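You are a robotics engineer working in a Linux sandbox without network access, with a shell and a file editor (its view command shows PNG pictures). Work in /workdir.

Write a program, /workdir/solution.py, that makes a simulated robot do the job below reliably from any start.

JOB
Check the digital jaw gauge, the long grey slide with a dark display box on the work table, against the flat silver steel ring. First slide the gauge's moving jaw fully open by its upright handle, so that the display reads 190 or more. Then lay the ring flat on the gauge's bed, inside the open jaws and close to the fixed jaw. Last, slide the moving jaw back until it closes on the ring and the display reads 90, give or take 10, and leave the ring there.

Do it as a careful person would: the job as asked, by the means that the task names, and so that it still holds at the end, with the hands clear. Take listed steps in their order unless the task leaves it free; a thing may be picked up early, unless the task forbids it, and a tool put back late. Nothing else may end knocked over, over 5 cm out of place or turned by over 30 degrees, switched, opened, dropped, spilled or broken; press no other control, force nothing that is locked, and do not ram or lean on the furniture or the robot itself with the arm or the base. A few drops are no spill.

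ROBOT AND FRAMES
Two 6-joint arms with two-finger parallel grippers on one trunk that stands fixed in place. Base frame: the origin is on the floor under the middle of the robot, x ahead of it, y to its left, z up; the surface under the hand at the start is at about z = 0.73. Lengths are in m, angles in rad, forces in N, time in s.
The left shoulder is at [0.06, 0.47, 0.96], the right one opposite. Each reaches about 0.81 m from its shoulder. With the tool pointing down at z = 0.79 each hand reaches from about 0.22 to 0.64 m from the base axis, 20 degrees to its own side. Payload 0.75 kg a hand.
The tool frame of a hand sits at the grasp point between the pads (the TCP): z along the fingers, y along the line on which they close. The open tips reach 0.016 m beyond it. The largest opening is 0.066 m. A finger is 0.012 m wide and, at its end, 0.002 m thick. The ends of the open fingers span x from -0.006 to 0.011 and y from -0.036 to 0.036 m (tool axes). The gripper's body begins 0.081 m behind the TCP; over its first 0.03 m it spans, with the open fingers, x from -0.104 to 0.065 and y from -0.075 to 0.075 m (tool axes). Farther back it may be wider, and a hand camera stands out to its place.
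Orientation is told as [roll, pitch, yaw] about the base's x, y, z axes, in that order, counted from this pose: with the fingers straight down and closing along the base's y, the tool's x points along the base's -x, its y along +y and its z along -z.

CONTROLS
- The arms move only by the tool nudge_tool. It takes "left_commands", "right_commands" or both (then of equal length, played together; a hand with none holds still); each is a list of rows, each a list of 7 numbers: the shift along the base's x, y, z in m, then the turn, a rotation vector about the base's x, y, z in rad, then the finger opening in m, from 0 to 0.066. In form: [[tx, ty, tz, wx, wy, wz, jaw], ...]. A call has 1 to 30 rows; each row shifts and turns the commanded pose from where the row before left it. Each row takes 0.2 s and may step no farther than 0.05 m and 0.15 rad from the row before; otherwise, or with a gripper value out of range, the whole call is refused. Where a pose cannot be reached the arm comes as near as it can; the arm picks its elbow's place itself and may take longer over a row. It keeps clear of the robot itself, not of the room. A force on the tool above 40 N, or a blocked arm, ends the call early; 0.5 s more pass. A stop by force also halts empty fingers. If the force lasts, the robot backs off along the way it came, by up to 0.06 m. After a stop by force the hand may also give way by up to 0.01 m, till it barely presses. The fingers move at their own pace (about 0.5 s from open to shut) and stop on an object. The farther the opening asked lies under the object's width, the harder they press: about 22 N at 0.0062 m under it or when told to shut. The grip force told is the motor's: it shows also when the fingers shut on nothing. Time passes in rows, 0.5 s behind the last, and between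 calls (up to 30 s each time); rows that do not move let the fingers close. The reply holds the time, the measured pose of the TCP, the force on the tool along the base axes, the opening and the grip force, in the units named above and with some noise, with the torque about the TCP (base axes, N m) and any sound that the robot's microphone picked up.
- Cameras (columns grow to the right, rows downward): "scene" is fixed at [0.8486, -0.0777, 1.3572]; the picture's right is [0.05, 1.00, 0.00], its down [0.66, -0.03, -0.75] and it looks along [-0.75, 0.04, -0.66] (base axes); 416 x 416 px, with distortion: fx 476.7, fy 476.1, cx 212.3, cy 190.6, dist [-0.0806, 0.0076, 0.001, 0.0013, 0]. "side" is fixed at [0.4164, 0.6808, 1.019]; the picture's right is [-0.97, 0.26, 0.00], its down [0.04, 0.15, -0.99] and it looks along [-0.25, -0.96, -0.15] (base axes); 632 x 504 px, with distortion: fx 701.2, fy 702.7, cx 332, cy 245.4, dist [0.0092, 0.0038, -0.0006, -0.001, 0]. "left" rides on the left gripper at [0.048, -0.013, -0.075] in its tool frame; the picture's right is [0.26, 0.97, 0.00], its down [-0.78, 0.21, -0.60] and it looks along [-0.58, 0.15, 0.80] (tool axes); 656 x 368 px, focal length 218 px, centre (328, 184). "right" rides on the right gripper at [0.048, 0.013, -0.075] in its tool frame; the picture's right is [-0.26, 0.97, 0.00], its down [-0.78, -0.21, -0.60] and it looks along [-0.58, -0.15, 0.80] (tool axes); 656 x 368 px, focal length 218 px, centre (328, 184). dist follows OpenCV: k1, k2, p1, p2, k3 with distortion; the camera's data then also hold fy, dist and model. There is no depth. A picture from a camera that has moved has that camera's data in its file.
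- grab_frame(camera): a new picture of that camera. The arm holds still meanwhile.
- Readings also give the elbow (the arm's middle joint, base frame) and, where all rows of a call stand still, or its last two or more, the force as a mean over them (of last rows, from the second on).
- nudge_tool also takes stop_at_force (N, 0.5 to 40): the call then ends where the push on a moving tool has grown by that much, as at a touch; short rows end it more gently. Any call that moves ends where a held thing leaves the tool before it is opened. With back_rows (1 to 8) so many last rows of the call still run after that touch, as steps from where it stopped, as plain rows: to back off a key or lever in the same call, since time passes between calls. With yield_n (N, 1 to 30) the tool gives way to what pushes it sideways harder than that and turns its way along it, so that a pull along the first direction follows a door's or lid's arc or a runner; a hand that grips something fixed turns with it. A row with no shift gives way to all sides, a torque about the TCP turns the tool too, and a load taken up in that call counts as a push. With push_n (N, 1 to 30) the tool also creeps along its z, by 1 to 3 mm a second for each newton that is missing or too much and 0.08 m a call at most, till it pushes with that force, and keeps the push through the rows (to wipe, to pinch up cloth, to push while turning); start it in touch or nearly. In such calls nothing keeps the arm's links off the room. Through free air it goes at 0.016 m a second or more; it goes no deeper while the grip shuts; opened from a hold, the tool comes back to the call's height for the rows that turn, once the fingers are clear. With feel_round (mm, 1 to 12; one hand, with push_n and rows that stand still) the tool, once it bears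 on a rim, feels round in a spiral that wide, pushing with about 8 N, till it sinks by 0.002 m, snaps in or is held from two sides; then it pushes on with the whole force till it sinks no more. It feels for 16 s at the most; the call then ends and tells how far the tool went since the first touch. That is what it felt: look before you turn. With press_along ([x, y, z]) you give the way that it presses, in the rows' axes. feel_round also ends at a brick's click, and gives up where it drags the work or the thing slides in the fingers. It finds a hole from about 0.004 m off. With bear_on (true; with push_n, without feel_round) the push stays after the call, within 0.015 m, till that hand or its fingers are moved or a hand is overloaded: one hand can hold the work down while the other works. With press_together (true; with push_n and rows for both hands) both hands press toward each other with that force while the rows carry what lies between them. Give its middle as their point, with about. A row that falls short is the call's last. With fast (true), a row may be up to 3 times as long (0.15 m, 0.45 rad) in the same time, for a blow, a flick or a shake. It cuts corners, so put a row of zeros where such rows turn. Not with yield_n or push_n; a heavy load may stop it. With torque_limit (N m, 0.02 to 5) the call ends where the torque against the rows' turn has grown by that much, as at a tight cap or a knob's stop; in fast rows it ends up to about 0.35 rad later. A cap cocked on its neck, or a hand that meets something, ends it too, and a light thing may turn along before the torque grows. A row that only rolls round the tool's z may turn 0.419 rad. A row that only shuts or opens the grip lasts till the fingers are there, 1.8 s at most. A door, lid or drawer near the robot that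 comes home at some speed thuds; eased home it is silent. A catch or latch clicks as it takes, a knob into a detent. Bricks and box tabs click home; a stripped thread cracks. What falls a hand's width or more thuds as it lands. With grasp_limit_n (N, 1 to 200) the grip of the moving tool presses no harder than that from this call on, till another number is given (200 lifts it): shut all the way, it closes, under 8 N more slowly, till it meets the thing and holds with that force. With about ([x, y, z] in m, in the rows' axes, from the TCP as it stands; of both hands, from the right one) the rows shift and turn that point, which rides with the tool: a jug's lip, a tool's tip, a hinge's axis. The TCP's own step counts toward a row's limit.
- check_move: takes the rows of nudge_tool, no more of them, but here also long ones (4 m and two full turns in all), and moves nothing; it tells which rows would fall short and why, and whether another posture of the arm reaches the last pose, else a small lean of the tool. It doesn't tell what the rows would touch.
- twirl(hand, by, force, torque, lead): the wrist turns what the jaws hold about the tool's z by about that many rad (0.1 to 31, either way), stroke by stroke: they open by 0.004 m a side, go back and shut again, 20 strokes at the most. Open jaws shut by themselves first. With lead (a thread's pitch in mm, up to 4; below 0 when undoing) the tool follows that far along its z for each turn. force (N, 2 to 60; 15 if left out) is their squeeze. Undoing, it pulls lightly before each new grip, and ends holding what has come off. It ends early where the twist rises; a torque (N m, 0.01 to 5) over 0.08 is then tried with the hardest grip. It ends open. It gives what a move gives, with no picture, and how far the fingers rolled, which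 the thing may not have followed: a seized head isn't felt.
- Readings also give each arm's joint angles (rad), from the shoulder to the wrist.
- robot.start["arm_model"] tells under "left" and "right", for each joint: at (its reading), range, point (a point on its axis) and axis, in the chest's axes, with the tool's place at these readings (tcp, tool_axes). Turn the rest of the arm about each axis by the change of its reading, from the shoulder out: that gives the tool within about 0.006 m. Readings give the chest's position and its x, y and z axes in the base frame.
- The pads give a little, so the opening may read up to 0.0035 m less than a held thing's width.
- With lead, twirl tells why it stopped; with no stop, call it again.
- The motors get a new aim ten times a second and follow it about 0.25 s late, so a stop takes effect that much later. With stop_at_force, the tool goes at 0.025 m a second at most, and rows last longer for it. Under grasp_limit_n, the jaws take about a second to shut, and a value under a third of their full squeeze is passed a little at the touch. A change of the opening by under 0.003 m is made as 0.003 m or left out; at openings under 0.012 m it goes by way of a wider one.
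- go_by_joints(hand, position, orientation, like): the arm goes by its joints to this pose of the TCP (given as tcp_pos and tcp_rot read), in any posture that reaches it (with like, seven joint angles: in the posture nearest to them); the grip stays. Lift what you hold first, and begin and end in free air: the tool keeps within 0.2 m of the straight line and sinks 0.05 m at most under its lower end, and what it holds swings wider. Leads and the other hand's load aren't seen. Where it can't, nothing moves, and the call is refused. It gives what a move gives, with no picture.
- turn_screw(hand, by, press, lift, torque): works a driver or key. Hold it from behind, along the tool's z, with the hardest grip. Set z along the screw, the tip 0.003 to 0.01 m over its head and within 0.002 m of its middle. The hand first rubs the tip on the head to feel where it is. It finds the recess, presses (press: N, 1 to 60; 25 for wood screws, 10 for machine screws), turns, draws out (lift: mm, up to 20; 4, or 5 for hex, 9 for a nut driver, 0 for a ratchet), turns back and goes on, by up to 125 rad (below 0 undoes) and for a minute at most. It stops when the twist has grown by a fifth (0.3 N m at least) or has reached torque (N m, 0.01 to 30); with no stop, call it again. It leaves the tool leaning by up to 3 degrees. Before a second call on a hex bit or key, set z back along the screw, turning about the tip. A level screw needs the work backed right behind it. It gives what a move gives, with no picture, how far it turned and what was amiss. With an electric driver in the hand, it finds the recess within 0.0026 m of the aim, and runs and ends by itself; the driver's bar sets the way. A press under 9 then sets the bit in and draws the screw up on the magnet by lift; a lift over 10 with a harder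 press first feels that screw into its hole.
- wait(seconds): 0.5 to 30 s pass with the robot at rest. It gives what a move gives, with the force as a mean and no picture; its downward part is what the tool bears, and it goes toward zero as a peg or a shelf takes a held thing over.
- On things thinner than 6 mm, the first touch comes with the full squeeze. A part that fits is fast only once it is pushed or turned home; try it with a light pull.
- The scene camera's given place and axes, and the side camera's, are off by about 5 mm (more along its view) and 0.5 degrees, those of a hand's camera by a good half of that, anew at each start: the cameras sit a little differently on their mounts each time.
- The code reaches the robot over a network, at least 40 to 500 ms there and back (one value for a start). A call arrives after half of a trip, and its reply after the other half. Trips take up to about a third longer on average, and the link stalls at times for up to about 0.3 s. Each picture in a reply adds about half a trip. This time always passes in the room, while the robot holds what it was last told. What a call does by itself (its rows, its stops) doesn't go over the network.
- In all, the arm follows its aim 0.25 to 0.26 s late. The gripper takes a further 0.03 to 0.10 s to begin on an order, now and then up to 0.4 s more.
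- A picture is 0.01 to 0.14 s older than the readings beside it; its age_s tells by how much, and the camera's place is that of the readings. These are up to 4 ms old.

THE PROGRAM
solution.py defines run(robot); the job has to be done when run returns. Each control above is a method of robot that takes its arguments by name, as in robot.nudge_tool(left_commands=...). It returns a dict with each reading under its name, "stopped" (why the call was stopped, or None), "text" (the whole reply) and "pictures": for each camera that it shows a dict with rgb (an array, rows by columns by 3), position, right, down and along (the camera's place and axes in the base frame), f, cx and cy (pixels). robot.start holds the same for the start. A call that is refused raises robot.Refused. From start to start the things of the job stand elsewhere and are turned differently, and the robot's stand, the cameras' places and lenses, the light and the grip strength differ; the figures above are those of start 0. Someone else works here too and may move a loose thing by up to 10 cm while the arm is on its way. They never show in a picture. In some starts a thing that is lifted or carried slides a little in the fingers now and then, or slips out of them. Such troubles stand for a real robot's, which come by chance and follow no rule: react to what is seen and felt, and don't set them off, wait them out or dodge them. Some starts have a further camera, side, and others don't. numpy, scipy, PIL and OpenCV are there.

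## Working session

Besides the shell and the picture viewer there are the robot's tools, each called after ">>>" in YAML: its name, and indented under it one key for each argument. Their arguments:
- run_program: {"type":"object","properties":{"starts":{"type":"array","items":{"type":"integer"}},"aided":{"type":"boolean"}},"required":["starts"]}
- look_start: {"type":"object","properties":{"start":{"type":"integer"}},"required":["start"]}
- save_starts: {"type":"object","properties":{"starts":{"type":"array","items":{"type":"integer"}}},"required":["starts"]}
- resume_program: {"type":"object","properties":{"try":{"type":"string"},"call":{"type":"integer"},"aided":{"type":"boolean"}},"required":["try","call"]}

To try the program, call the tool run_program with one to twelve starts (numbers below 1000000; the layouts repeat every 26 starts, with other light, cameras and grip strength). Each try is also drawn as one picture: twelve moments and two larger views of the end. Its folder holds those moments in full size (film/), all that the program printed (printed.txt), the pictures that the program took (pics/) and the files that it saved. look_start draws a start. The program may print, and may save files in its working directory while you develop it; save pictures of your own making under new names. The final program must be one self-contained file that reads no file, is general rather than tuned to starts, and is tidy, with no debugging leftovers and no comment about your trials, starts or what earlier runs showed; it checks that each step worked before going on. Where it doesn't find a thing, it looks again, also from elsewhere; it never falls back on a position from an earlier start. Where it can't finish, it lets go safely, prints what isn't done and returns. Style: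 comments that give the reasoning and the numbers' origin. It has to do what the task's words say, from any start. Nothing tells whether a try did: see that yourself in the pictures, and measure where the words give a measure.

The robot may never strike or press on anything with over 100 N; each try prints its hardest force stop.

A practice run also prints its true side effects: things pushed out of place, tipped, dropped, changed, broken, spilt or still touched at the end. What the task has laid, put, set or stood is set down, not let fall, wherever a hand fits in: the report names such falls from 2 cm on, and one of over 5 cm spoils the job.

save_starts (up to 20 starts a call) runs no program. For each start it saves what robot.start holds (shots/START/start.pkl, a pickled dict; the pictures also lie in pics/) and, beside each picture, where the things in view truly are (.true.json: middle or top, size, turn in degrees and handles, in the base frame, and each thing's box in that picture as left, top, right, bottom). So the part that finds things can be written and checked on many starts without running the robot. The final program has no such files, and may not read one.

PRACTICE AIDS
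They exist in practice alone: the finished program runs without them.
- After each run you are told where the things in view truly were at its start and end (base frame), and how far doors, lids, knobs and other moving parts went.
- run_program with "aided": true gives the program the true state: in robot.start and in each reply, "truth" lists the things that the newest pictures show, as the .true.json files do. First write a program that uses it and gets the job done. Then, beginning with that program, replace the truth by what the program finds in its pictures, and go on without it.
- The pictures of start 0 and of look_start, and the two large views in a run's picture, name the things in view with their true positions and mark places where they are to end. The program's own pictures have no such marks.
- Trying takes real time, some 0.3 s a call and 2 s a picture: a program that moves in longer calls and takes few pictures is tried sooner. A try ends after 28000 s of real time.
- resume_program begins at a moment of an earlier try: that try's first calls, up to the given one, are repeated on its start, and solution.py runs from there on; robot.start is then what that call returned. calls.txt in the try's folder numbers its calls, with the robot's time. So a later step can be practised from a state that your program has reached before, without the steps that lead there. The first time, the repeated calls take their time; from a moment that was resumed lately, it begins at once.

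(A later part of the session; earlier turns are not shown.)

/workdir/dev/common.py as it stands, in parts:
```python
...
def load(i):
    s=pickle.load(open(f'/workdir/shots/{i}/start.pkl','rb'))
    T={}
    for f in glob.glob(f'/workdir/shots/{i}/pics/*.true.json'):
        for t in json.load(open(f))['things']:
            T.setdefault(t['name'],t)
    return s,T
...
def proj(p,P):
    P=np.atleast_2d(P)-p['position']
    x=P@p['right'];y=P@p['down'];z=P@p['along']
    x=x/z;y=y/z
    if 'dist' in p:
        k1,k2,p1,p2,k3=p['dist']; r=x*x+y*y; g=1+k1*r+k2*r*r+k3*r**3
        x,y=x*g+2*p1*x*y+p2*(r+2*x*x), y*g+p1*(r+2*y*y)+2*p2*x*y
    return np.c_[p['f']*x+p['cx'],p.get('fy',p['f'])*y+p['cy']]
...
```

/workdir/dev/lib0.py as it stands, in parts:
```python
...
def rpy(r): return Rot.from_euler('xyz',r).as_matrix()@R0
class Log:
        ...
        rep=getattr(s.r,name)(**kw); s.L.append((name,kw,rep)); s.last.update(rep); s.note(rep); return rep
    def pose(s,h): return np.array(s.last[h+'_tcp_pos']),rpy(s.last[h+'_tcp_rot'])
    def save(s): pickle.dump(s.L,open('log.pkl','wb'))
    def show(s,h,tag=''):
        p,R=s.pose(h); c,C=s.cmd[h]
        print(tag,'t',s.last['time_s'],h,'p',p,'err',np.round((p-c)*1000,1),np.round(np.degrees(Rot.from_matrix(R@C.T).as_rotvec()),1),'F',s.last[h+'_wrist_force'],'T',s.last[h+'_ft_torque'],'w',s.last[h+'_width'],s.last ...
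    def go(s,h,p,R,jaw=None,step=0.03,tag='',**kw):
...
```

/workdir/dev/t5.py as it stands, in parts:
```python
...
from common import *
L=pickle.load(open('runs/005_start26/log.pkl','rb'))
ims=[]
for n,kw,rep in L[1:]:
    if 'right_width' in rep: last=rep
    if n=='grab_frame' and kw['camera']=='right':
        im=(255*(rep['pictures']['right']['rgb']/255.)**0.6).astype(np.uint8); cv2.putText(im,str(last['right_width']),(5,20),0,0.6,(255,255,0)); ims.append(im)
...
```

View /workdir/dev/a.png

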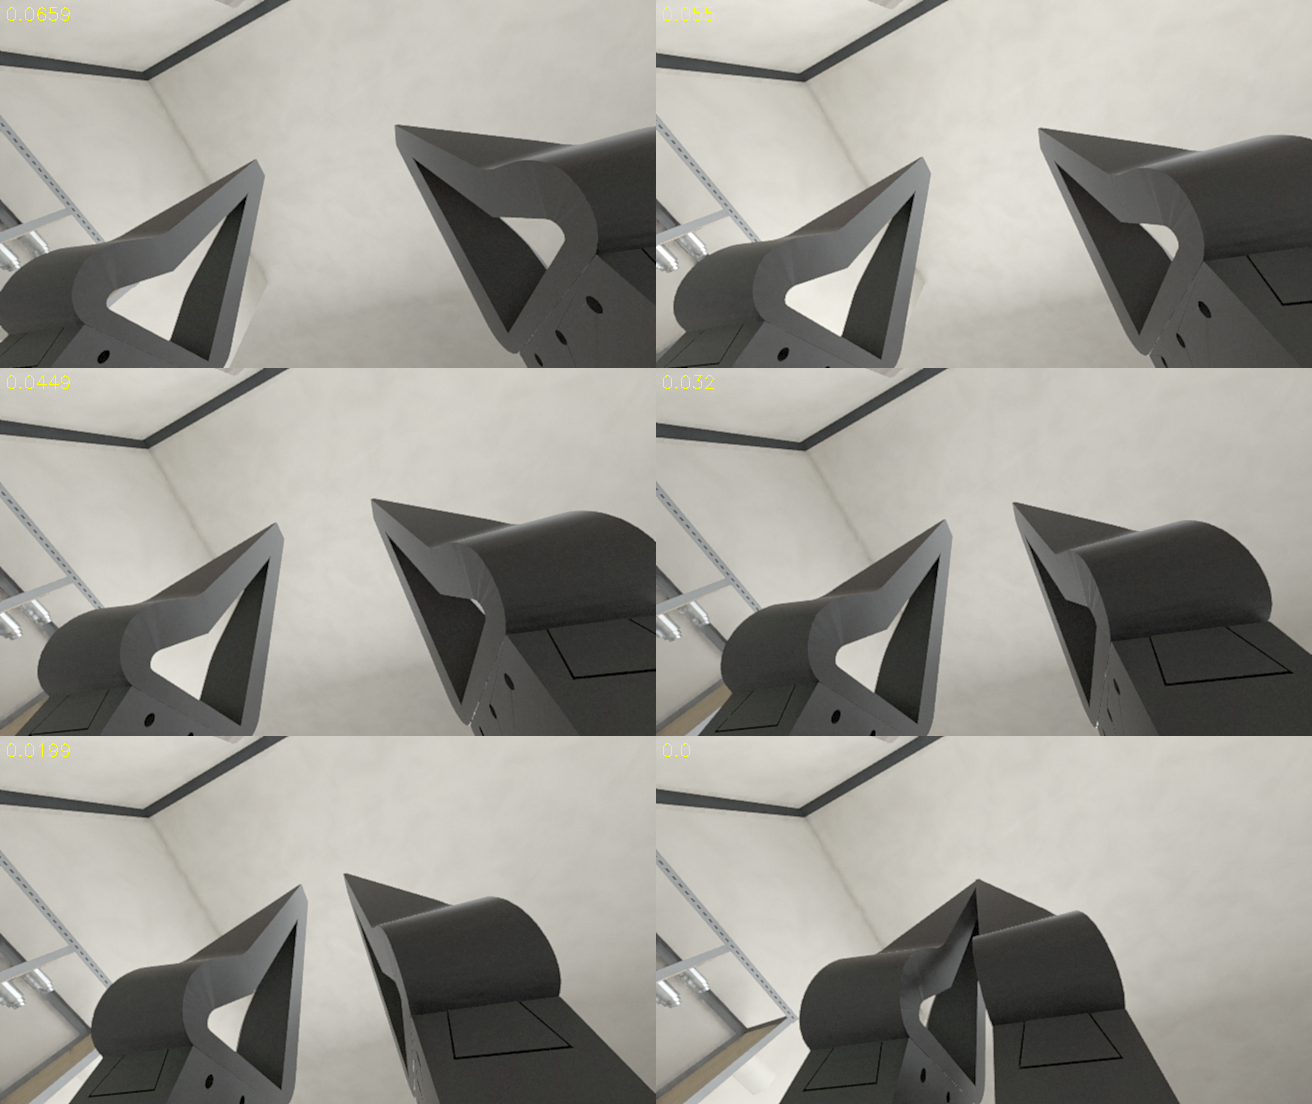

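```bash
cd /workdir; cat > dev/fing.py <<'E'
import sys; sys.path.insert(0,'/workdir/dev')
from common import *
from lib0 import rpy,Rot
from scipy.ndimage import map_coordinates
from scipy.optimize import least_squares
np.set_printoptions(linewidth=200,suppress=True,precision=4)
# nominal mounts: mean over starts
M={}
for h in('left','right'):
    A=[];B=[]
    for i in range(26):
        s,T=load(i); p=s['pictures'][h]; R=rpy(s[h+'_tcp_rot']); t=np.array(s[h+'_tcp_pos'])
        A.append(R.T@(p['position']-t)); B.append(np.array([p['right'],p['down'],p['along']])@R)
    M[h]=(np.mean(A,0),Rot.from_matrix(np.mean(B,0)).as_matrix()); print(h,M[h],np.std(A,0))
data=[]
for i in range(26):
    s,T=load(i)
    for h in('left','right'): data.append(((i,h),s['pictures'][h]['rgb'],s[h+'_width'],1.))
L=pickle.load(open('runs/005_start26/log.pkl','rb'));k=0
for n,kw,rep in L[1:]:
    if 'right_width' in rep: last=rep
    if n=='grab_frame' and k<12:
        h=kw['camera'];k+=1
        if last[h+'_width']>0.025: data.append(((26,h),rep['pictures'][h]['rgb'],last[h+'_width'],3.))
keys=sorted({d[0] for d in data})
G=[cv2.GaussianBlur(np.sqrt(d[1].mean(2).astype(np.float32)),(0,0),0.8) for d in data]
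# A outer tip corner, C upper edge far point, A2 inner tip corner, B, D lower edge
def pts(g,w,sg):
    A2=np.array([g[0],0,g[1]]);B=np.array([g[2],0,g[3]]);A=np.array([g[4],g[5],g[1]]);C=np.array([g[6],g[7],-0.02]);D=np.array([g[8],0,-0.03])
    out=[]
    for a,b,t in((C,A,np.linspace(0.0,.9,14)),(A2,B,np.linspace(.25,.75,4)),(B,D,np.linspace(.08,1,14))):
        P=a+t[:,None]*(b-a); out.append(np.c_[P,np.tile((b-a)/np.linalg.norm(b-a),(len(t),1))])
    o=np.vstack(out); o[:,1]+=w/2+g[9]; o[:,[1,4]]*=sg; return o
def pj(h,e,P):
    q=(P-M[h][0]-e[:3])@(M[h][1]@Rot.from_rotvec(e[3:]).as_matrix().T).T
    return 217.7*q[:,:2]/q[:,2:]+[327.5,183.5]
g=np.array([.009,.016,-.001,.016,.009,.002,.023,.018,-.016,0]); E=np.zeros((len(keys),6))
for it,r in enumerate((16,12,8,5,3,2,2)):
    obs=[]
    for (key,_,w,wt),im in zip(data,G):
        o=np.vstack([pts(g,w,1),pts(g,w,-1)]); e=E[keys.index(key)]
        q=pj(key[1],e,o[:,:3]); t=pj(key[1],e,o[:,:3]+1e-4*o[:,3:])-q; t/=np.linalg.norm(t,axis=1)[:,None]
        n=np.c_[-t[:,1],t[:,0]]*np.repeat([1,-1],len(o)//2)[:,None]
        d=np.arange(-r-.5,r+.6,.25); S=q[:,None]+n[:,None]*d[None,:,None]
        v=map_coordinates(im,[S[...,1],S[...,0]],order=1,mode='nearest'); dv=(v[:,4:]-v[:,:-4])*(v[:,:-4]<10.5); d=d[2:-2]
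        k=(dv*np.exp(-.5*(d/r)**2)).argmax(1); st=dv[np.arange(len(k)),k]
        obs.append((q+n*d[k][:,None],n,wt*np.clip(st/0.8,0,1)))
    def res(x):
        g=x[:10];E=x[10:].reshape(-1,6); out=[]
        for (key,_,w,wt),(m,n,ww) in zip(data,obs):
            o=np.vstack([pts(g,w,1),pts(g,w,-1)]); out.append(((pj(key[1],E[keys.index(key)],o[:,:3])-m)*n).sum(1)*ww/0.4)
        return np.r_[np.concatenate(out),(E/[.003,.003,.003,.006,.006,.006]).ravel()*.5,(g[5]-.002)/.0005,g[9]/.0005]
    from scipy.sparse import lil_matrix
    N=64*len(data); Sp=lil_matrix((N+6*len(keys)+2,10+6*len(keys)),dtype=int); Sp[:,:10]=1
    for j,dd in enumerate(data): k=keys.index(dd[0]); Sp[64*j:64*j+64,10+6*k:16+6*k]=1
    for k in range(6*len(keys)): Sp[N+k,10+k]=1
    x=least_squares(res,np.r_[g,E.ravel()],jac_sparsity=Sp,loss='soft_l1' if it<3 else 'cauchy',x_scale='jac',max_nfev=12)
    g=x.x[:10];E=x.x[10:].reshape(-1,6); print(it,g,np.median(abs(x.fun[:N]))*.4,flush=True)
print(E.mean(0),E.std(0)); print(E[:10]); 
pickle.dump((M,g,keys,E),open('dev/fing.pkl','wb'))
ims=[]
for j in (0,3,11,24,53,59):
    key,im,w,_=data[j]; im=cv2.resize((255*(im/255.)**0.6).astype(np.uint8)[90:300,130:520],None,fx=2,fy=2)
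    for q in pj(key[1],E[keys.index(key)],np.vstack([pts(g,w,1),pts(g,w,-1)])[:,:3]): cv2.circle(im,tuple(((q-[130,90]+.5)*2).astype(int)),1,(255,0,0),-1)
    ims.append(im)
cv2.imwrite('dev/a.png',np.vstack([np.hstack(ims[k:k+2]) for k in (0,2,4)])[...,::-1])
E
time python3 dev/fing.py
```

```text
left (array([ 0.0481, -0.0127, -0.0749]), array([[ 0.256 ,  0.9667,  0.0001],
       [-0.7757,  0.2054, -0.5968],
       [-0.5769,  0.1527,  0.8024]])) [0.0005 0.0005 0.0002]
right (array([ 0.0482,  0.0127, -0.0739]), array([[-0.2562,  0.9666, -0.0001],
       [-0.7756, -0.2057, -0.5968],
       [-0.5769, -0.1528,  0.8024]])) [0.0003 0.0003 0.0002]
0 [-27387.3932      0.016      -0.0016      0.018       0.009       0.0044      0.0213     -0.0122     -0.0119      0.0007] 1.6153493758423636
1 [-1.1902e+09  1.5574e-02 -2.3953e-03  2.2785e-02  8.8698e-03  4.2811e-03  2.3121e-02 -1.0504e-02 -1.1497e-02  1.1326e-03] 0.6098924201190287/workdir/dev/fing.py:42: RuntimeWarning: invalid value encountered in divide
  q=pj(key[1],e,o[:,:3]); t=pj(key[1],e,o[:,:3]+1e-4*o[:,3:])-q; t/=np.linalg.norm(t,axis=1)[:,None]
Traceback (most recent call last):
  File "/workdir/dev/fing.py", line 57, in <module>
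    x=least_squares(res,np.r_[g,E.ravel()],jac_sparsity=Sp,loss='soft_l1' if it<3 else 'cauchy',x_scale='jac',max_nfev=12)
ValueError: Residuals are not finite in the initial point.

real	0m4.681s
user	0m4.411s
sys	0m0.322s
```

View /workdir/dev/a.png

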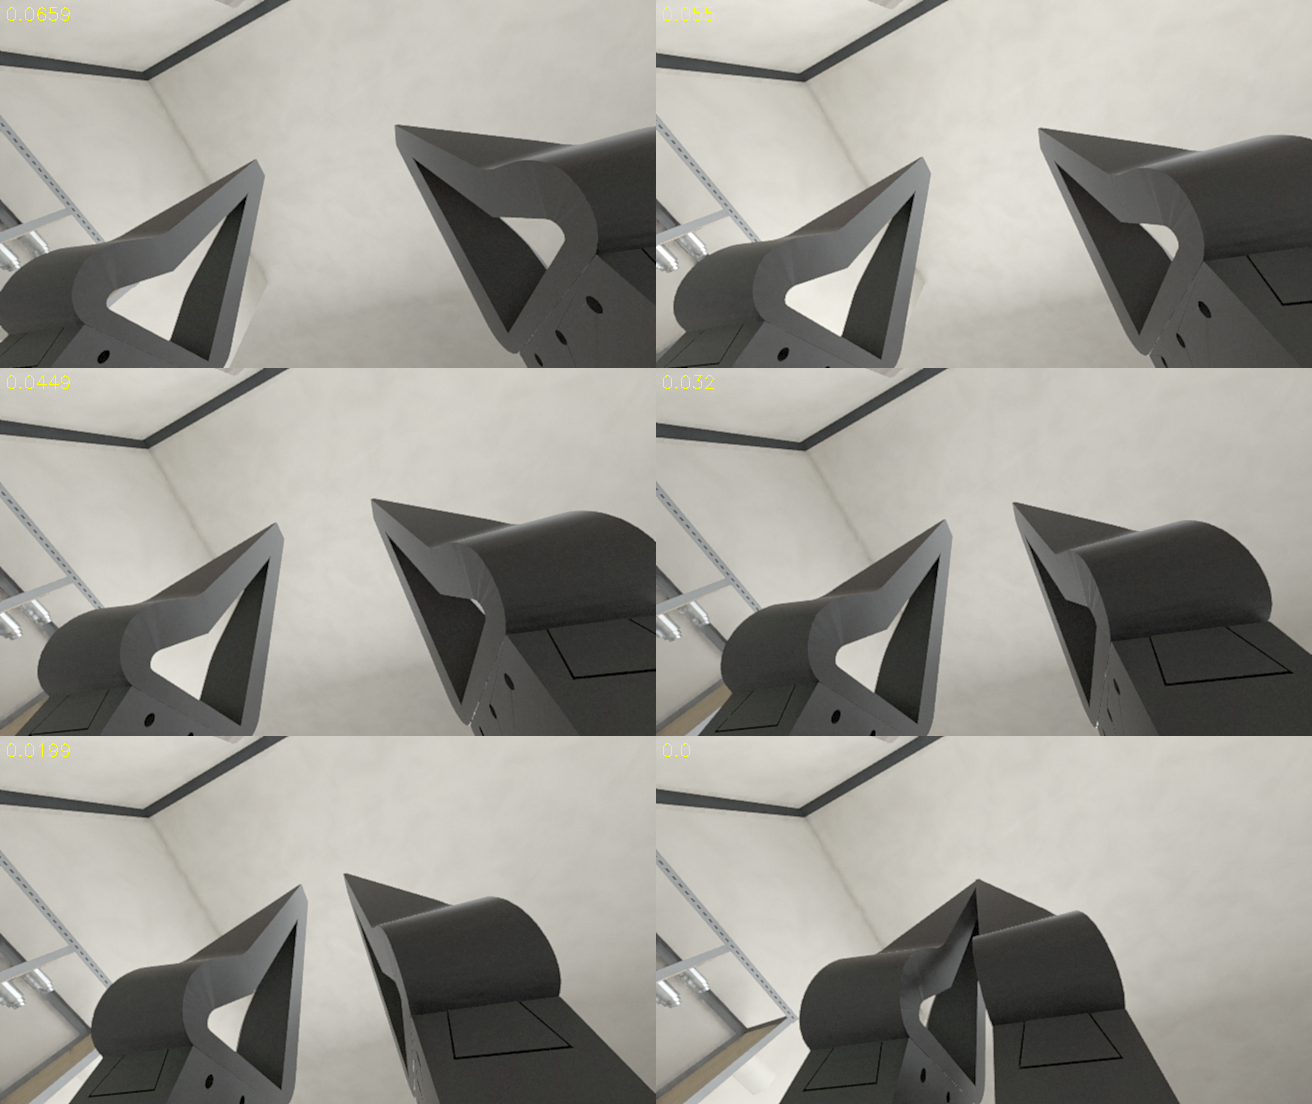

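```bash
cd /workdir; cat > dev/fing0.py <<'E'
import sys; sys.path.insert(0,'/workdir/dev')
from common import *
from scipy.optimize import least_squares
np.set_printoptions(linewidth=200,suppress=True,precision=4)
pos=np.array([ 0.0482,  0.0127, -0.0739]);A=np.array([[-0.2562,  0.9666, -0.0001],[-0.7756, -0.2057, -0.5968],[-0.5769, -0.1528,  0.8024]])
def pj(P):
    q=(np.array(P)-pos)@A.T; return 217.7*q[:2]/q[2]+[327.5,183.5]
def tri(name,obs):
    r=least_squares(lambda x:np.concatenate([pj([x[0],s*(w/2+x[1]),x[2]])-uv for w,s,uv in obs]),[0,0,0.]); print(name,r.x,abs(r.fun).max())
tri('A',[(.0659,1,(395,125)),(.0659,-1,(256,159)),(.0449,1,(371,131)),(.0449,-1,(276,154)),(.0199,1,(344,138)),(.0199,-1,(301,149))])
tri('B',[(.0659,1,(397,146)),(.0659,-1,(264,175)),(.0449,1,(373,150)),(.0449,-1,(284,171))])
tri('hole tip',[(.0659,1,(413,158)),(.0659,-1,(247,195)),(.0449,1,(385,164)),(.0449,-1,(269,189))])
tri('hole bot',[(.0659,1,(508,332)),(.0659,-1,(209,360)),(.0449,1,(462,337)),(.0449,-1,(241,357))])
tri('concave in',[(.0659,1,(478,169)),(.0659,-1,(162,234)),(.0449,1,(429,179)),(.0449,-1,(199,225))])
tri('concave out',[(.0449,1,(520,157)),(.0449,-1,(156,230)),(.0199,1,(440,167)),(.0199,-1,(203,216)),(.032,1,(1135-656,163))])
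tri('knuckle top out',[(.0199,1,(492,161)),(.0,1,(1078-656,176)),(.0199,-1,(125,235))])
tri('knuckle base out',[(.0199,1,(561,261)),(.0,1,(1125-656,274)),(.0199,-1,(103,317)),(0,-1,(810-656,312))])
tri('knuckle base in',[(.0199,1,(413,279)),(.0,1,(993-656,290)),(.0199,-1,(195,311))])
E
python3 dev/fing0.py
```

```text
A [ 0.0079 -0.0011  0.0123] 2.682481446725319
B [ 0.0004 -0.0024  0.0093] 1.097629983857928
hole tip [ 0.0035 -0.0006 -0.0076] 1.828513724562697
hole bot [-0.0151  0.0047 -0.055 ] 2.899086970935116
concave in [ 0.0195  0.0023 -0.0396] 5.533060556614259
concave out [ 0.0166  0.0214 -0.0339] 10.005999978873888
knuckle top out [ 0.0271  0.0213 -0.0475] 1.7363850652480437
knuckle base out [ 0.0192  0.0236 -0.0585] 3.923724116268886
knuckle base in [ 0.0189  0.0065 -0.0585] 1.498286864277361
```

```bash
cd /workdir; python3 - <<'E'
s=open('dev/fing.py').read()
s=s.replace("A2=np.array([g[0],0,g[1]]);B=np.array([g[2],0,g[3]]);A=np.array([g[4],g[5],g[1]]);C=np.array([g[6],g[7],-0.02]);D=np.array([g[8],0,-0.03])",
"A2=g[0:3];B=g[3:6];A=A2+[0,g[10],0];C=np.array([g[6],g[7],-0.02]);D=np.array([g[8],g[9],-0.035])")
s=s.replace("o[:,1]+=w/2+g[9]","o[:,1]+=w/2")
s=s.replace("g=np.array([.009,.016,-.001,.016,.009,.002,.023,.018,-.016,0]);","g=np.array([.0085,-.001,.015,.0005,-.001,.012,.0145,.015,-.013,.003,.001]);g0=g.copy();")
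s=s.replace("x[:10]","x[:11]").replace("x[10:]","x[11:]").replace("(g[5]-.002)/.0005,g[9]/.0005]","(g-g0)/.002]").replace("N+6*len(keys)+2,10+","N+6*len(keys)+11,11+").replace("Sp[:,:10]","Sp[:,:11]").replace("10+6*k:16+6*k","11+6*k:17+6*k").replace("Sp[N+k,10+k]","Sp[N+k,11+k]")
s=s.replace("loss='soft_l1' if it<3 else 'cauchy',x_scale='jac',max_nfev=12","loss='soft_l1',x_scale=.003,max_nfev=25").replace("(16,12,8,5,3,2,2)","(16,12,10,8,5,3,2,2)")
open('dev/fing.py','w').write(s)
E
time python3 dev/fing.py
```

```text
left (array([ 0.0481, -0.0127, -0.0749]), array([[ 0.256 ,  0.9667,  0.0001],
       [-0.7757,  0.2054, -0.5968],
       [-0.5769,  0.1527,  0.8024]])) [0.0005 0.0005 0.0002]
right (array([ 0.0482,  0.0127, -0.0739]), array([[-0.2562,  0.9666, -0.0001],
       [-0.7756, -0.2057, -0.5968],
       [-0.5769, -0.1528,  0.8024]])) [0.0003 0.0003 0.0002]
0 [ 0.007   0.0015  0.0202 -0.0032  0.0012  0.019   0.0153  0.0178 -0.0217  0.0062 -0.    ] 0.27639545479632144
1 [ 0.0079  0.0009  0.0191 -0.0022  0.0006  0.0182  0.0159  0.0176 -0.0214  0.0059 -0.0001] 0.22655095743725343
2 [ 0.0082  0.0006  0.018  -0.0018  0.0004  0.0172  0.0159  0.0175 -0.0208  0.0056  0.0002] 0.2316602278697107
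3 [ 0.0082  0.0005  0.0174 -0.0017  0.0003  0.0167  0.0159  0.0175 -0.0205  0.0055  0.0006] 0.22501565321914674
4 [ 0.0083  0.0005  0.0172 -0.0017  0.0003  0.0165  0.0159  0.0172 -0.0202  0.0054  0.0005] 0.21104992041146284
5 [ 0.0084  0.0005  0.0169 -0.0015  0.0002  0.0162  0.0158  0.0171 -0.0202  0.0053  0.0003] 0.18949883722618974
6 [ 0.0084  0.0004  0.0166 -0.0015  0.0002  0.016   0.0158  0.017  -0.0201  0.0053  0.0004] 0.17058414103154085
7 [ 0.0084  0.0004  0.0165 -0.0015  0.0002  0.0158  0.0158  0.017  -0.0201  0.0053  0.0004] 0.16993264319065124
[ 0.0005 -0.0005 -0.0011 -0.0036 -0.     -0.0044] [0.0022 0.0023 0.0033 0.0083 0.0031 0.0172]
[[ 0.0003 -0.0014 -0.0015 -0.0075  0.0033 -0.0051]
 [ 0.0001  0.0007  0.0005  0.0011 -0.0035  0.006 ]
 [-0.0001  0.001   0.0042 -0.0068 -0.0007 -0.0044]
 [-0.0028 -0.0013  0.0034  0.0054 -0.0051  0.0062]
 [ 0.0034 -0.0033 -0.0054 -0.0023 -0.003   0.0044]
 [-0.0001 -0.0102 -0.012  -0.0495  0.0015 -0.1125]
 [-0.0026 -0.0001  0.0038 -0.0093 -0.0007 -0.0049]
 [ 0.0012 -0.0011 -0.0066  0.0035 -0.0016  0.0044]
 [ 0.0002  0.0019 -0.0017  0.0029  0.002  -0.0067]
 [-0.0012 -0.0013  0.0009  0.0046  0.0024  0.0059]]
real	0m36.522s
user	0m36.438s
sys	0m0.260s
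```

View /workdir/dev/a.png

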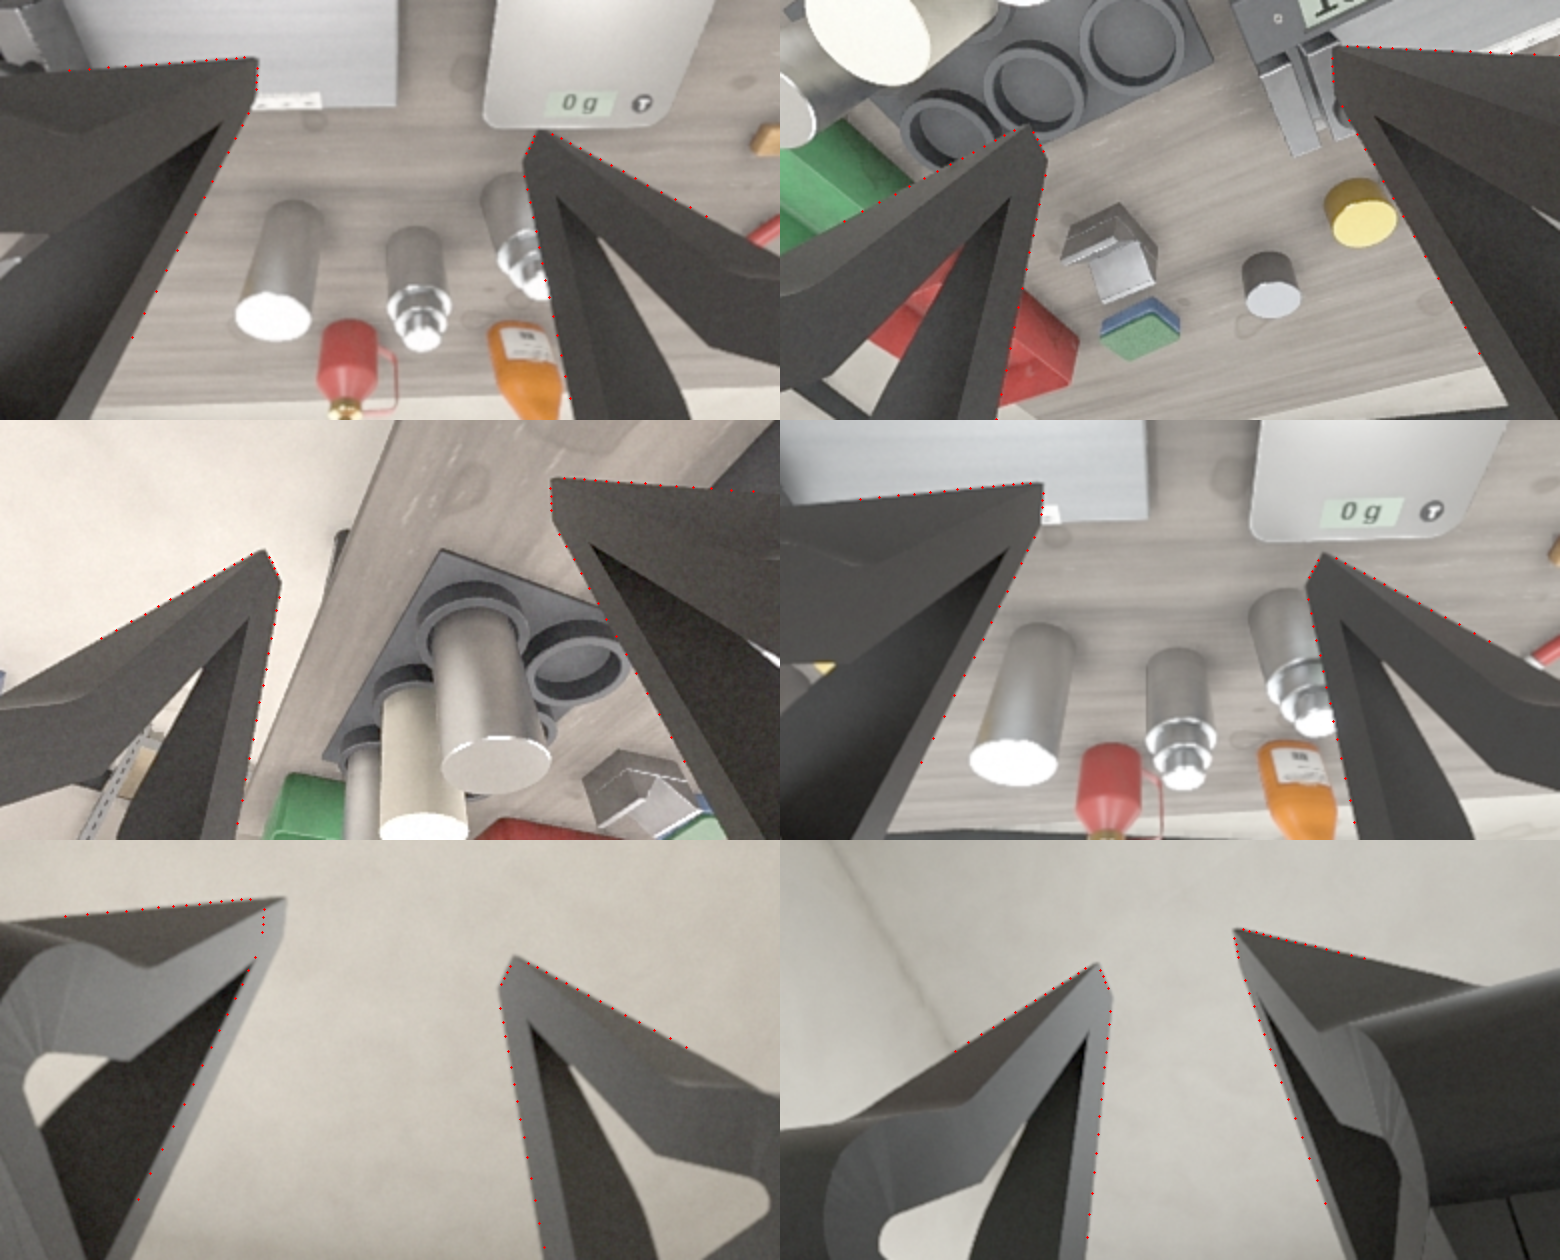

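```bash
cd /workdir; cat > dev/v1.py <<'E'
import cv2
import numpy as np
from scipy.ndimage import map_coordinates
from scipy.spatial.transform import Rotation

UP = np.array([0.0, 0.0, 1.0])
def turn(v): return Rotation.from_rotvec(v).as_matrix()
def unit(v): return v / np.maximum(np.linalg.norm(v, axis=-1, keepdims=True), 1e-12)

class View:
    def __init__(self, picture):
        self.rgb = picture["rgb"]
        log = np.log(self.rgb.astype(np.float32) + 20)
        self.tone = log.mean(2) + 0.8 * (log[..., 2] - log[..., 0])
        self.eye = np.array(picture["position"], float)
        self.axes = np.array([picture[k] for k in ("right", "down", "along")], float)
        self.focal = np.array([picture["f"], picture.get("fy", picture["f"])])
        self.centre = np.array([picture["cx"], picture["cy"]]) - 0.5
        self.dist = picture.get("dist")
        self.open = np.zeros(self.tone.shape, np.uint8)
        self.open[3:-3, 3:-3] = 1
        self.cache = {}
    def project(self, points):
        q = (points - self.eye) @ self.axes.T
        xy = q[..., :2] / np.maximum(q[..., 2:], 1e-3)
        if self.dist is not None:
            k1, k2, p1, p2, k3 = self.dist
            x, y = xy[..., 0], xy[..., 1]
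            r = np.minimum(x * x + y * y, 1.0)
            g = 1 + r * (k1 + r * (k2 + r * k3))
            xy = np.stack([x * g + 2 * p1 * x * y + p2 * (r + 2 * x * x),
                           y * g + 2 * p2 * x * y + p1 * (r + 2 * y * y)], -1)
        return np.where(q[..., 2:] > 0.005, xy * self.focal + self.centre, -1e4)
    def index(self, px):
        h, w = self.open.shape
        return (np.clip(px[..., 1] + 0.5, 0, h - 1).astype(int), np.clip(px[..., 0] + 0.5, 0, w - 1).astype(int))
    def hide(self, points, margin=5):
        px = self.project(points); px = px[px[:, 0] > -9e3]
        if len(px) > 2:
            hull = cv2.convexHull(np.clip(px, -5000, 5000).round().astype(np.int32))
            cv2.fillConvexPoly(self.open, hull, 0)
            cv2.polylines(self.open, [hull], True, 0, 2 * margin)
    def slopes(self, blur):
        if blur not in self.cache:
            t = cv2.GaussianBlur(self.tone, (0, 0), blur)
            gy, gx = np.gradient(t)
            self.cache[blur] = np.stack([gx, gy], -1) * 2.5 * np.hypot(blur, 0.8)
        return self.cache[blur]
    def normals(self, points, ways):
        t = unit(self.project(points + 1e-4 * ways) - self.project(points))
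        return np.stack([t[..., 1], -t[..., 0]], -1)

FAINT = 0.07
def edginess(slope, normal, tone):
    across = (slope * normal).sum(-1)
    total = (slope * slope).sum(-1)
    s = (2 * across ** 2 - total) / (total + FAINT ** 2)
    return np.where(across * tone < 0, -0.5 * np.abs(s), s)

# outline rows: x y z, way x y z, tone (+1: brighter on the left of the way as seen), slides
def line(a, b, tone, slides=0, step=0.004):
    n = max(1, int(round(np.linalg.norm(b - a) / step)))
    at = a + (np.arange(n)[:, None] + 0.5) / n * (b - a)
    return np.hstack([at, np.tile(np.r_[unit(b - a), tone, slides], (n, 1))])
def rectangle(u0, u1, v0, v1): return np.array([[u0, v0], [u1, v0], [u1, v1], [u0, v1]], float)
def disc(u, v, r, n=16):
    a = (np.arange(n) + 0.5) * 2 * np.pi / n
    return np.c_[np.cos(a), np.sin(a)] * r / np.cos(np.pi / n) + [u, v]
def faces(foot, z0, z1):
    side = unit(np.roll(foot, -1, 0) - foot)
    n = np.vstack([np.c_[side[:, 1], -side[:, 0], np.zeros(len(foot))], UP, -UP])
    return n, np.r_[(n[:-2, :2] * foot).sum(1), z1, -z0]
def shadowed(points, eye, foot, z0, z1, shrink=0.001):
    n, d = faces(foot, z0, z1)
    a = points @ n.T - d + shrink; b = n @ eye - d + shrink
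    with np.errstate(all="ignore"):
        t = a / (a - b)
    enter = np.where(a > 0, np.where(b < a, t, np.inf), 0).max(1)
    leave = np.where((a <= 0) & (b > 0), t, 1).min(1)
    return enter < leave
def solid_edges(foot, z0, z1, tone, slides, eye, step):
    n, d = faces(foot, z0, z1); front = n @ eye > d
    k = len(foot); rows = []
    lo, hi = np.c_[foot, np.full(k, z0)], np.c_[foot, np.full(k, z1)]
    for i in range(k):
        j = (i + 1) % k
        for a, b, left, right in ((hi[i], hi[j], k, i), (lo[i], lo[j], i, k + 1), (lo[j], hi[j], i, j)):
            if front[left] != front[right]:
                rows.append(line(a, b, tone if front[left] else -tone, slides, step))
            elif front[left] and tone == 0:
                rows.append(line(a, b, 0, slides, step))
    return rows

def moved(rows, x, pivot, slide_way):
    x = np.atleast_2d(x)
    p = rows[:, :3] - pivot + x[:, 6, None, None] * rows[:, 7:8] * slide_way
    R = turn(x[:, 3:6]).transpose(0, 2, 1)
    return p @ R + pivot + x[:, None, :3], R

def match(view, rows, points, ways, reach):
    px, normal = view.project(points), view.normals(points, ways)
    offsets = np.arange(-reach, reach + 0.1, 0.5)
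    at = px[:, None] + offsets[:, None] * normal[:, None]
    g = view.slopes(0.9)
    at32 = np.clip(at, -10, 5000).astype(np.float32)
    slope = cv2.remap(g, at32[..., 0], at32[..., 1], cv2.INTER_LINEAR)
    across = (slope * normal[:, None]).sum(-1)
    tone = rows[:, 6:7]
    strength = np.where(tone == 0, np.abs(across), across * tone)
    good = np.clip(edginess(slope, normal[:, None], tone), 0, 1) * view.open[view.index(at)]
    peak = np.zeros(strength.shape, bool)
    peak[:, 1:-1] = (strength[:, 1:-1] >= strength[:, :-2]) & (strength[:, 1:-1] > strength[:, 2:])
    merit = peak * good * np.sqrt(np.clip(strength, 0, 0.6)) * np.exp(-(offsets / reach) ** 2)
    k = np.clip(merit.argmax(1), 1, len(offsets) - 2); i = np.arange(len(k))
    a, b, c = strength[i, k - 1], strength[i, k], strength[i, k + 1]
    miss = offsets[k] + 0.5 * np.clip(0.5 * (c - a) / np.maximum(2 * b - a - c, 1e-6), -0.5, 0.5)
    return px, normal, miss, good[i, k] * peak[i, k], view.open[view.index(px)] > 0

def fit(view, rows, pivot, spread, slide_way=np.zeros(3), tries=3000, keep=6, seed=0):
    spread = np.maximum(np.asarray(spread, float), 1e-6)
    rng = np.random.default_rng(seed)
    few = rows[:: max(1, len(rows) // 150)]
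    normal = view.normals(few[:, :3], few[:, 3:6])
    def coarse(x, blur):
        at = view.index(view.project(moved(few, x, pivot, slide_way)[0]))
        s = edginess(view.slopes(blur)[at], normal, few[:, 6]) * view.open[at]
        return s.mean(1) - 0.003 * ((x / spread) ** 2).sum(1)
    x = rng.normal(size=(tries, 7)) * spread; x[0] = 0
    x = x[np.argsort(-coarse(x, 2.5))[:40]]
    for shrink, blur in ((0.3, 2.5), (0.15, 1.5), (0.07, 1.5)):
        y = x[:, None] + rng.normal(size=(len(x), 30, 7)) * spread * shrink; y[:, 0] = x
        s = coarse(y.reshape(-1, 7), blur).reshape(len(x), -1)
        order = np.argsort(-s.max(1))[:max(keep, len(x) // 2)]
        x = y[order, s[order].argmax(1)]
    best = None
    for x in x[:keep]:
        for reach in (7, 5, 4, 3, 2.5, 2.5):
            p, R = moved(rows, x + np.vstack([np.zeros(7), 1e-5 * np.eye(7)]), pivot, slide_way)
            px, n, miss, good, seen = match(view, rows, p[0], rows[:, 3:6] @ R[0], reach)
            J = ((view.project(p[1:]) - px) * n).sum(-1).T / 1e-5
            step = np.zeros(7)
            for _ in range(3):
                w = good / (1 + ((miss - J @ step) / (0.35 * reach)) ** 2) / 2.0 ** 2
                H = J.T @ (w[:, None] * J) + np.diag(spread ** -2)
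                step = np.linalg.solve(H, J.T @ (w * miss) - x / spread ** 2)
            x = x + step
        hits = (good * np.exp(-((miss - J @ step) / 1.5) ** 2) * seen).sum()
        merit = hits - 0.25 * seen.sum() - 0.5 * ((x / spread) ** 2).sum()
        if best is None or merit > best[0]:
            best = merit, x, hits / max(seen.sum(), 1), seen.sum(), np.sqrt(np.diag(np.linalg.inv(H)))
    return best[1:]

GEO = dict(bu0=-.025, bu1=.275, bv0=-.055, bv1=.055, fu0=-.024, fu1=0., jv=.04, jz=.05, mu0=0., mu1=.024, mz=.05, mv=.04,
           xu0=-.025, xu1=.105, xv0=.06, xv1=.105, xz=.06, lu0=.018, lu1=.083, lv0=.068, lv1=.098, lz=.061,
           ru0=-.008, ru1=.21, rv0=-.053, rv1=-.04, ku=.0175, kr=.014, kz0=.073, kz1=.087, sr=.006, su=.265, sv=.045, scr=.005)
def gauge_rows(G, gap, eye, step=0.004, occlude=True):
    g = type("g", (), G)
    solids = [(rectangle(g.bu0, g.bu1, g.bv0, g.bv1), -.022, 0, 0, 0),
              (rectangle(g.fu0, g.fu1, -g.jv, g.jv), 0, g.jz, 0, 0),
              (rectangle(gap + g.mu0, gap + g.mu1, -g.mv, g.mv), 0, g.mz, 0, 1),
              (rectangle(g.xu0, g.xu1, g.xv0, g.xv1), -.022, g.xz, -1, 0),
              (disc(gap + g.ku, 0, g.kr), g.kz0, g.kz1, -1, 1),
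              (disc(gap + g.ku, 0, g.sr, 8), g.mz, g.kz0, -1, 1)]
    rows = [r for s in solids for r in solid_edges(*s, eye, step)]
    for foot, z, tone in ((rectangle(g.lu0, g.lu1, g.lv0, g.lv1), g.lz, 1), (rectangle(g.ru0, g.ru1, g.rv0, g.rv1), 0, 1), (disc(g.su, g.sv, g.scr, 8), 0, -1)):
        c = np.c_[foot, np.full(len(foot), z)]
        rows += [line(a, b, tone, 0, step) for a, b in zip(c, np.roll(c, -1, 0))]
    rows = np.vstack(rows)
    if occlude:
        for s in solids: rows = rows[~shadowed(rows[:, :3], eye, *s[:3])]
    return rows
def placed(rows, origin, axes):
    return np.hstack([rows[:, :3] @ axes.T + origin, rows[:, 3:6] @ axes.T, rows[:, 6:]])

TIP_A, TIP_B, BACK, BELLY = np.array([[.0084, .0005, .0163], [-.0015, .0003, .016], [.0158, .017, -.02], [-.0201, .0053, -.035]])
FINGER_HULLS = [np.array([TIP_A, TIP_B, [.019, .024, -.036], [.02, .003, -.04], [-.03, .008, -.062], [-.03, .025, -.062]]),
                np.array([[x, y, z] for y in (.003, .026) for x, z in ((.018, -.036), (.029, -.047), (.028, -.058), (.018, -.075), (-.025, -.065), (-.025, -.09))])]
def finger_points(points, width, side): return (points + [0, width / 2, 0]) * [1, side, 1]
def finger_rows(width):
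    rows = []
    for side in (1, -1):
        c, a, b, d = finger_points(np.array([BACK, TIP_A, TIP_B, BELLY]), width, side)
        rows += [line(c, a, -side, 0, .002), line(a, b, -side, 0, .002), line(b, d, -side, 0, .002)]
    return np.vstack(rows)
def draw(view, rows, k=1):
    im = cv2.resize((255 * (view.rgb / 255.) ** .75).astype(np.uint8), None, fx=k, fy=k, interpolation=cv2.INTER_CUBIC)
    px = view.project(rows[:, :3]); ok = view.open[view.index(px)] > 0
    n = view.normals(rows[:, :3], rows[:, 3:6])
    for q, t, nn in zip(px[ok], rows[ok, 6], n[ok]):
        cv2.circle(im, tuple(((q + .5) * k).astype(int)), 1, (255, 0, 0) if t == 0 else (0, 90, 255), -1)
    for c in cv2.findContours(cv2.resize(view.open, None, fx=k, fy=k), cv2.RETR_LIST, cv2.CHAIN_APPROX_SIMPLE)[0]: cv2.polylines(im, [c], True, (0, 160, 0))
    return im
E
cat > dev/t6.py <<'E'
import sys; sys.path.insert(0,'/workdir/dev')
from common import *
from v1 import *
from lib0 import rpy
import time
np.set_printoptions(linewidth=200,suppress=True,precision=2)
def calib(rep,h):
    v=View(rep['pictures'][h]); R=rpy(rep[h+'_tcp_rot']); t=np.array(rep[h+'_tcp_pos'])
    v.eye=R.T@(v.eye-t); v.axes=v.axes@R
    x,q,n,sd=fit(v,finger_rows(rep[h+'_width']),v.eye,[.003,.003,.004,.007,.007,.007,0],tries=1500)
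    D=turn(x[3:6]); return v.eye-D.T@x[:3], v.axes@D, x,q,sd
if __name__=='__main__':
    X=[]
    for i in range(26):
        s,T=load(i)
        for h in('left','right'):
            t0=time.time(); e,A,x,q,sd=calib(s,h); X.append(x); print(i,h,x[:3]*1000,np.degrees(x[3:6]),round(q,2),sd[:6]*1000,round(time.time()-t0,2))
    print(np.mean(X,0)*1000,np.std(X,0)*1000)
E
python3 dev/t6.py
```

```text
0 left [-0.44  0.22  1.83] [0.08 0.02 0.12] 0.92 [0.4  0.59 0.6  5.03 5.65 4.09] 0.1
0 right [ 0.17 -0.15  0.13] [ 0.09  0.08 -0.14] 0.83 [0.45 0.61 0.59 5.17 5.94 4.23] 0.08
1 left [ 0.09 -1.14 -3.56] [ 0.18 -0.01  0.02] 0.93 [0.38 0.59 0.54 4.89 5.5  4.05] 0.09
1 right [ 2.55  1.86 -2.92] [ 0.03  0.13 -0.22] 0.71 [0.42 0.61 0.58 5.07 5.83 4.42] 0.08
2 left [-3.97  3.3   5.83] [ 0.08  0.07 -0.15] 0.95 [0.42 0.59 0.62 5.07 5.76 4.27] 0.07
2 right [ 0.71 -2.05  3.74] [-0.02  0.    0.05] 0.63 [0.44 0.61 0.69 5.44 6.11 4.59] 0.08
3 left [ 1.91 -0.92 -3.43] [0.17 0.09 0.04] 0.9 [0.38 0.58 0.54 4.91 5.42 3.89] 0.07
3 right [-1.18  1.09  7.31] [ 0.01  0.05 -0.19] 0.8 [0.43 0.61 0.64 5.18 5.87 4.24] 0.08
4 left [-0.35 -1.99  2.1 ] [-0.14 -0.03  0.31] 0.93 [0.4  0.59 0.58 5.02 5.68 4.07] 0.08
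4 right [ 0.91  1.93 -0.59] [-0.03  0.01 -0.12] 0.69 [0.45 0.62 0.64 5.27 6.01 4.74] 0.08
5 left [ 0.33 -2.32 -1.58] [ 0.05 -0.01  0.21] 0.92 [0.4  0.6  0.56 5.02 5.57 4.02] 0.08
5 right [-0.76  2.56  1.73] [-0.13 -0.02 -0.07] 0.92 [0.4  0.59 0.58 4.96 5.66 4.15] 0.08
6 left [ 2.23 -1.87 -0.63] [-0.    0.14  0.18] 0.92 [0.39 0.58 0.57 4.95 5.52 3.9 ] 0.07
6 right [ 0.97 -1.11  0.33] [ 0.13  0.1  -0.21] 0.72 [0.43 0.61 0.6  5.09 5.89 4.49] 0.08
7 left [-3.33  0.43  2.02] [0.1  0.   0.22] 0.92 [0.42 0.6  0.6  5.03 5.81 4.4 ] 0.08
7 right [ 0.79 -0.32  4.77] [-0.07  0.14 -0.01] 0.74 [0.43 0.6  0.67 5.32 6.   4.18] 0.08
8 left [-2.58  3.18  2.39] [ 0.02 -0.02  0.13] 0.92 [0.42 0.6  0.62 5.03 5.76 4.32] 0.08
8 right [-1.61 -3.22  0.64] [0.01 0.05 0.16] 0.72 [0.46 0.61 0.65 5.22 5.95 4.48] 0.08
9 left [-0.66  2.08  2.3 ] [-0.02 -0.03  0.21] 0.93 [0.42 0.58 0.6  5.01 5.74 4.15] 0.08
9 right [ 1.12 -1.93  1.1 ] [0.04 0.11 0.01] 0.66 [0.44 0.61 0.66 5.38 6.08 4.54] 0.08
10 left [ 0.36 -1.14  0.56] [ 0.1  -0.01 -0.  ] 0.93 [0.4  0.59 0.57 4.99 5.59 4.  ] 0.08
10 right [-1.26  1.35  3.33] [-0.04  0.01  0.02] 0.68 [0.45 0.62 0.63 5.24 6.11 4.46] 0.08
11 left [-0.46  1.34  4.52] [0.01 0.08 0.12] 0.93 [0.41 0.59 0.61 5.04 5.73 4.15] 0.08
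11 right [-0.86 -2.17  3.81] [ 0.02  0.08 -0.01] 0.71 [0.44 0.61 0.7  5.19 6.05 4.68] 0.09
12 left [-1.04  1.08  1.59] [ 0.11 -0.04  0.1 ] 0.94 [0.41 0.59 0.6  5.03 5.64 4.12] 0.09
12 right [-3.65 -1.37  4.88] [ 0.06 -0.01 -0.15] 0.76 [0.46 0.62 0.68 5.29 6.09 4.74] 0.08
13 left [-6.24  0.78  5.19] [ 0.02 -0.01  0.23] 0.9 [0.44 0.61 0.65 5.12 5.88 4.67] 0.08
13 right [-1.33 -1.1   5.01] [ 0.15  0.01 -0.19] 0.7 [0.45 0.61 0.66 5.22 6.   4.52] 0.09
14 left [-0.97 -1.07 -0.39] [ 0.02 -0.06  0.11] 0.94 [0.41 0.6  0.57 4.95 5.63 4.19] 0.08
14 right [ 1.67  2.   -0.37] [-0.11  0.12  0.04] 0.8 [0.41 0.59 0.57 5.03 5.85 4.05] 0.08
15 left [-2.05  1.05  1.94] [ 0.18 -0.07 -0.07] 0.94 [0.42 0.59 0.59 5.02 5.73 4.19] 0.08
15 right [ 4.    0.76 -2.62] [0.02 0.   0.05] 0.71 [0.41 0.59 0.59 5.16 5.77 3.91] 0.08
16 left [-0.91  2.18  1.87] [-0.05 -0.03  0.05] 0.95 [0.4  0.59 0.58 5.   5.62 4.09] 0.09
16 right [ 1.29  1.8  -1.37] [ 0.16 -0.05 -0.19] 0.71 [0.44 0.62 0.62 5.31 5.85 4.39] 0.08
17 left [0.6  3.55 0.75] [ 0.15  0.09 -0.16] 0.94 [0.4  0.58 0.6  5.   5.6  4.05] 0.08
17 right [-4.25 -0.72  1.21] [-0.19 -0.    0.01] 0.78 [0.44 0.62 0.61 5.09 5.9  4.65] 0.09
18 left [ 2.4   3.57 -1.9 ] [-0.11  0.03  0.27] 0.9 [0.42 0.57 0.59 4.94 5.7  4.11] 0.08
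18 right [-3.75 -1.36  1.25] [ 0.14  0.02 -0.22] 0.73 [0.45 0.62 0.64 5.21 6.05 4.58] 0.08
19 left [ 0.33 -0.17  2.33] [-0.04  0.06  0.35] 0.87 [0.41 0.6  0.6  5.01 5.73 4.45] 0.09
19 right [-1.67  1.21 -0.46] [-0.04 -0.04  0.02] 0.67 [0.46 0.63 0.63 5.28 6.13 4.55] 0.09
20 left [-5.98  3.99  7.32] [ 0.04 -0.05  0.15] 0.9 [0.44 0.6  0.66 5.16 5.98 4.56] 0.08
20 right [-3.11 -0.24  2.19] [-0.19  0.02  0.03] 0.67 [0.45 0.63 0.66 5.3  6.13 4.62] 0.08
21 left [ 0.26 -1.66 -0.59] [0.22 0.06 0.14] 0.94 [0.39 0.59 0.55 4.95 5.58 4.02] 0.08
21 right [ 1.34 -1.78  1.66] [ 0.07 -0.02 -0.05] 0.6 [0.45 0.61 0.65 5.35 6.35 4.65] 0.08
22 left [-2.77 -2.02 -2.63] [0.2  0.   0.04] 0.92 [0.41 0.6  0.55 4.98 5.67 4.27] 0.08
22 right [-1.39 -0.7   2.77] [ 0.08  0.02 -0.14] 0.77 [0.45 0.62 0.62 5.2  5.97 4.59] 0.08
23 left [-0.95 -1.33  6.02] [ 0.13 -0.01  0.18] 0.88 [0.43 0.6  0.64 5.12 5.82 4.19] 0.08
23 right [ 1.86  0.24 -1.98] [ 0.09  0.03 -0.21] 0.85 [0.41 0.59 0.56 5.   5.61 4.02] 0.09
24 left [ 2.52 -0.96 -4.46] [-0.03 -0.06  0.13] 0.96 [0.37 0.57 0.53 4.89 5.34 3.77] 0.08
24 right [ 3.61 -0.24 -0.91] [ 0.17  0.04 -0.27] 0.76 [0.42 0.6  0.59 5.07 5.76 4.35] 0.08
25 left [-2.83 -1.56 -0.31] [0.04 0.04 0.14] 0.87 [0.41 0.6  0.58 4.94 5.66 4.4 ] 0.08
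25 right [-0.9  -1.08  0.6 ] [ 0.11  0.   -0.16] 0.7 [0.43 0.62 0.61 5.2  6.02 4.56] 0.08
[-0.56  0.07  1.24  0.7   0.37  0.3   0.  ] [2.22 1.79 2.77 1.69 0.95 2.7  0.  ]
```

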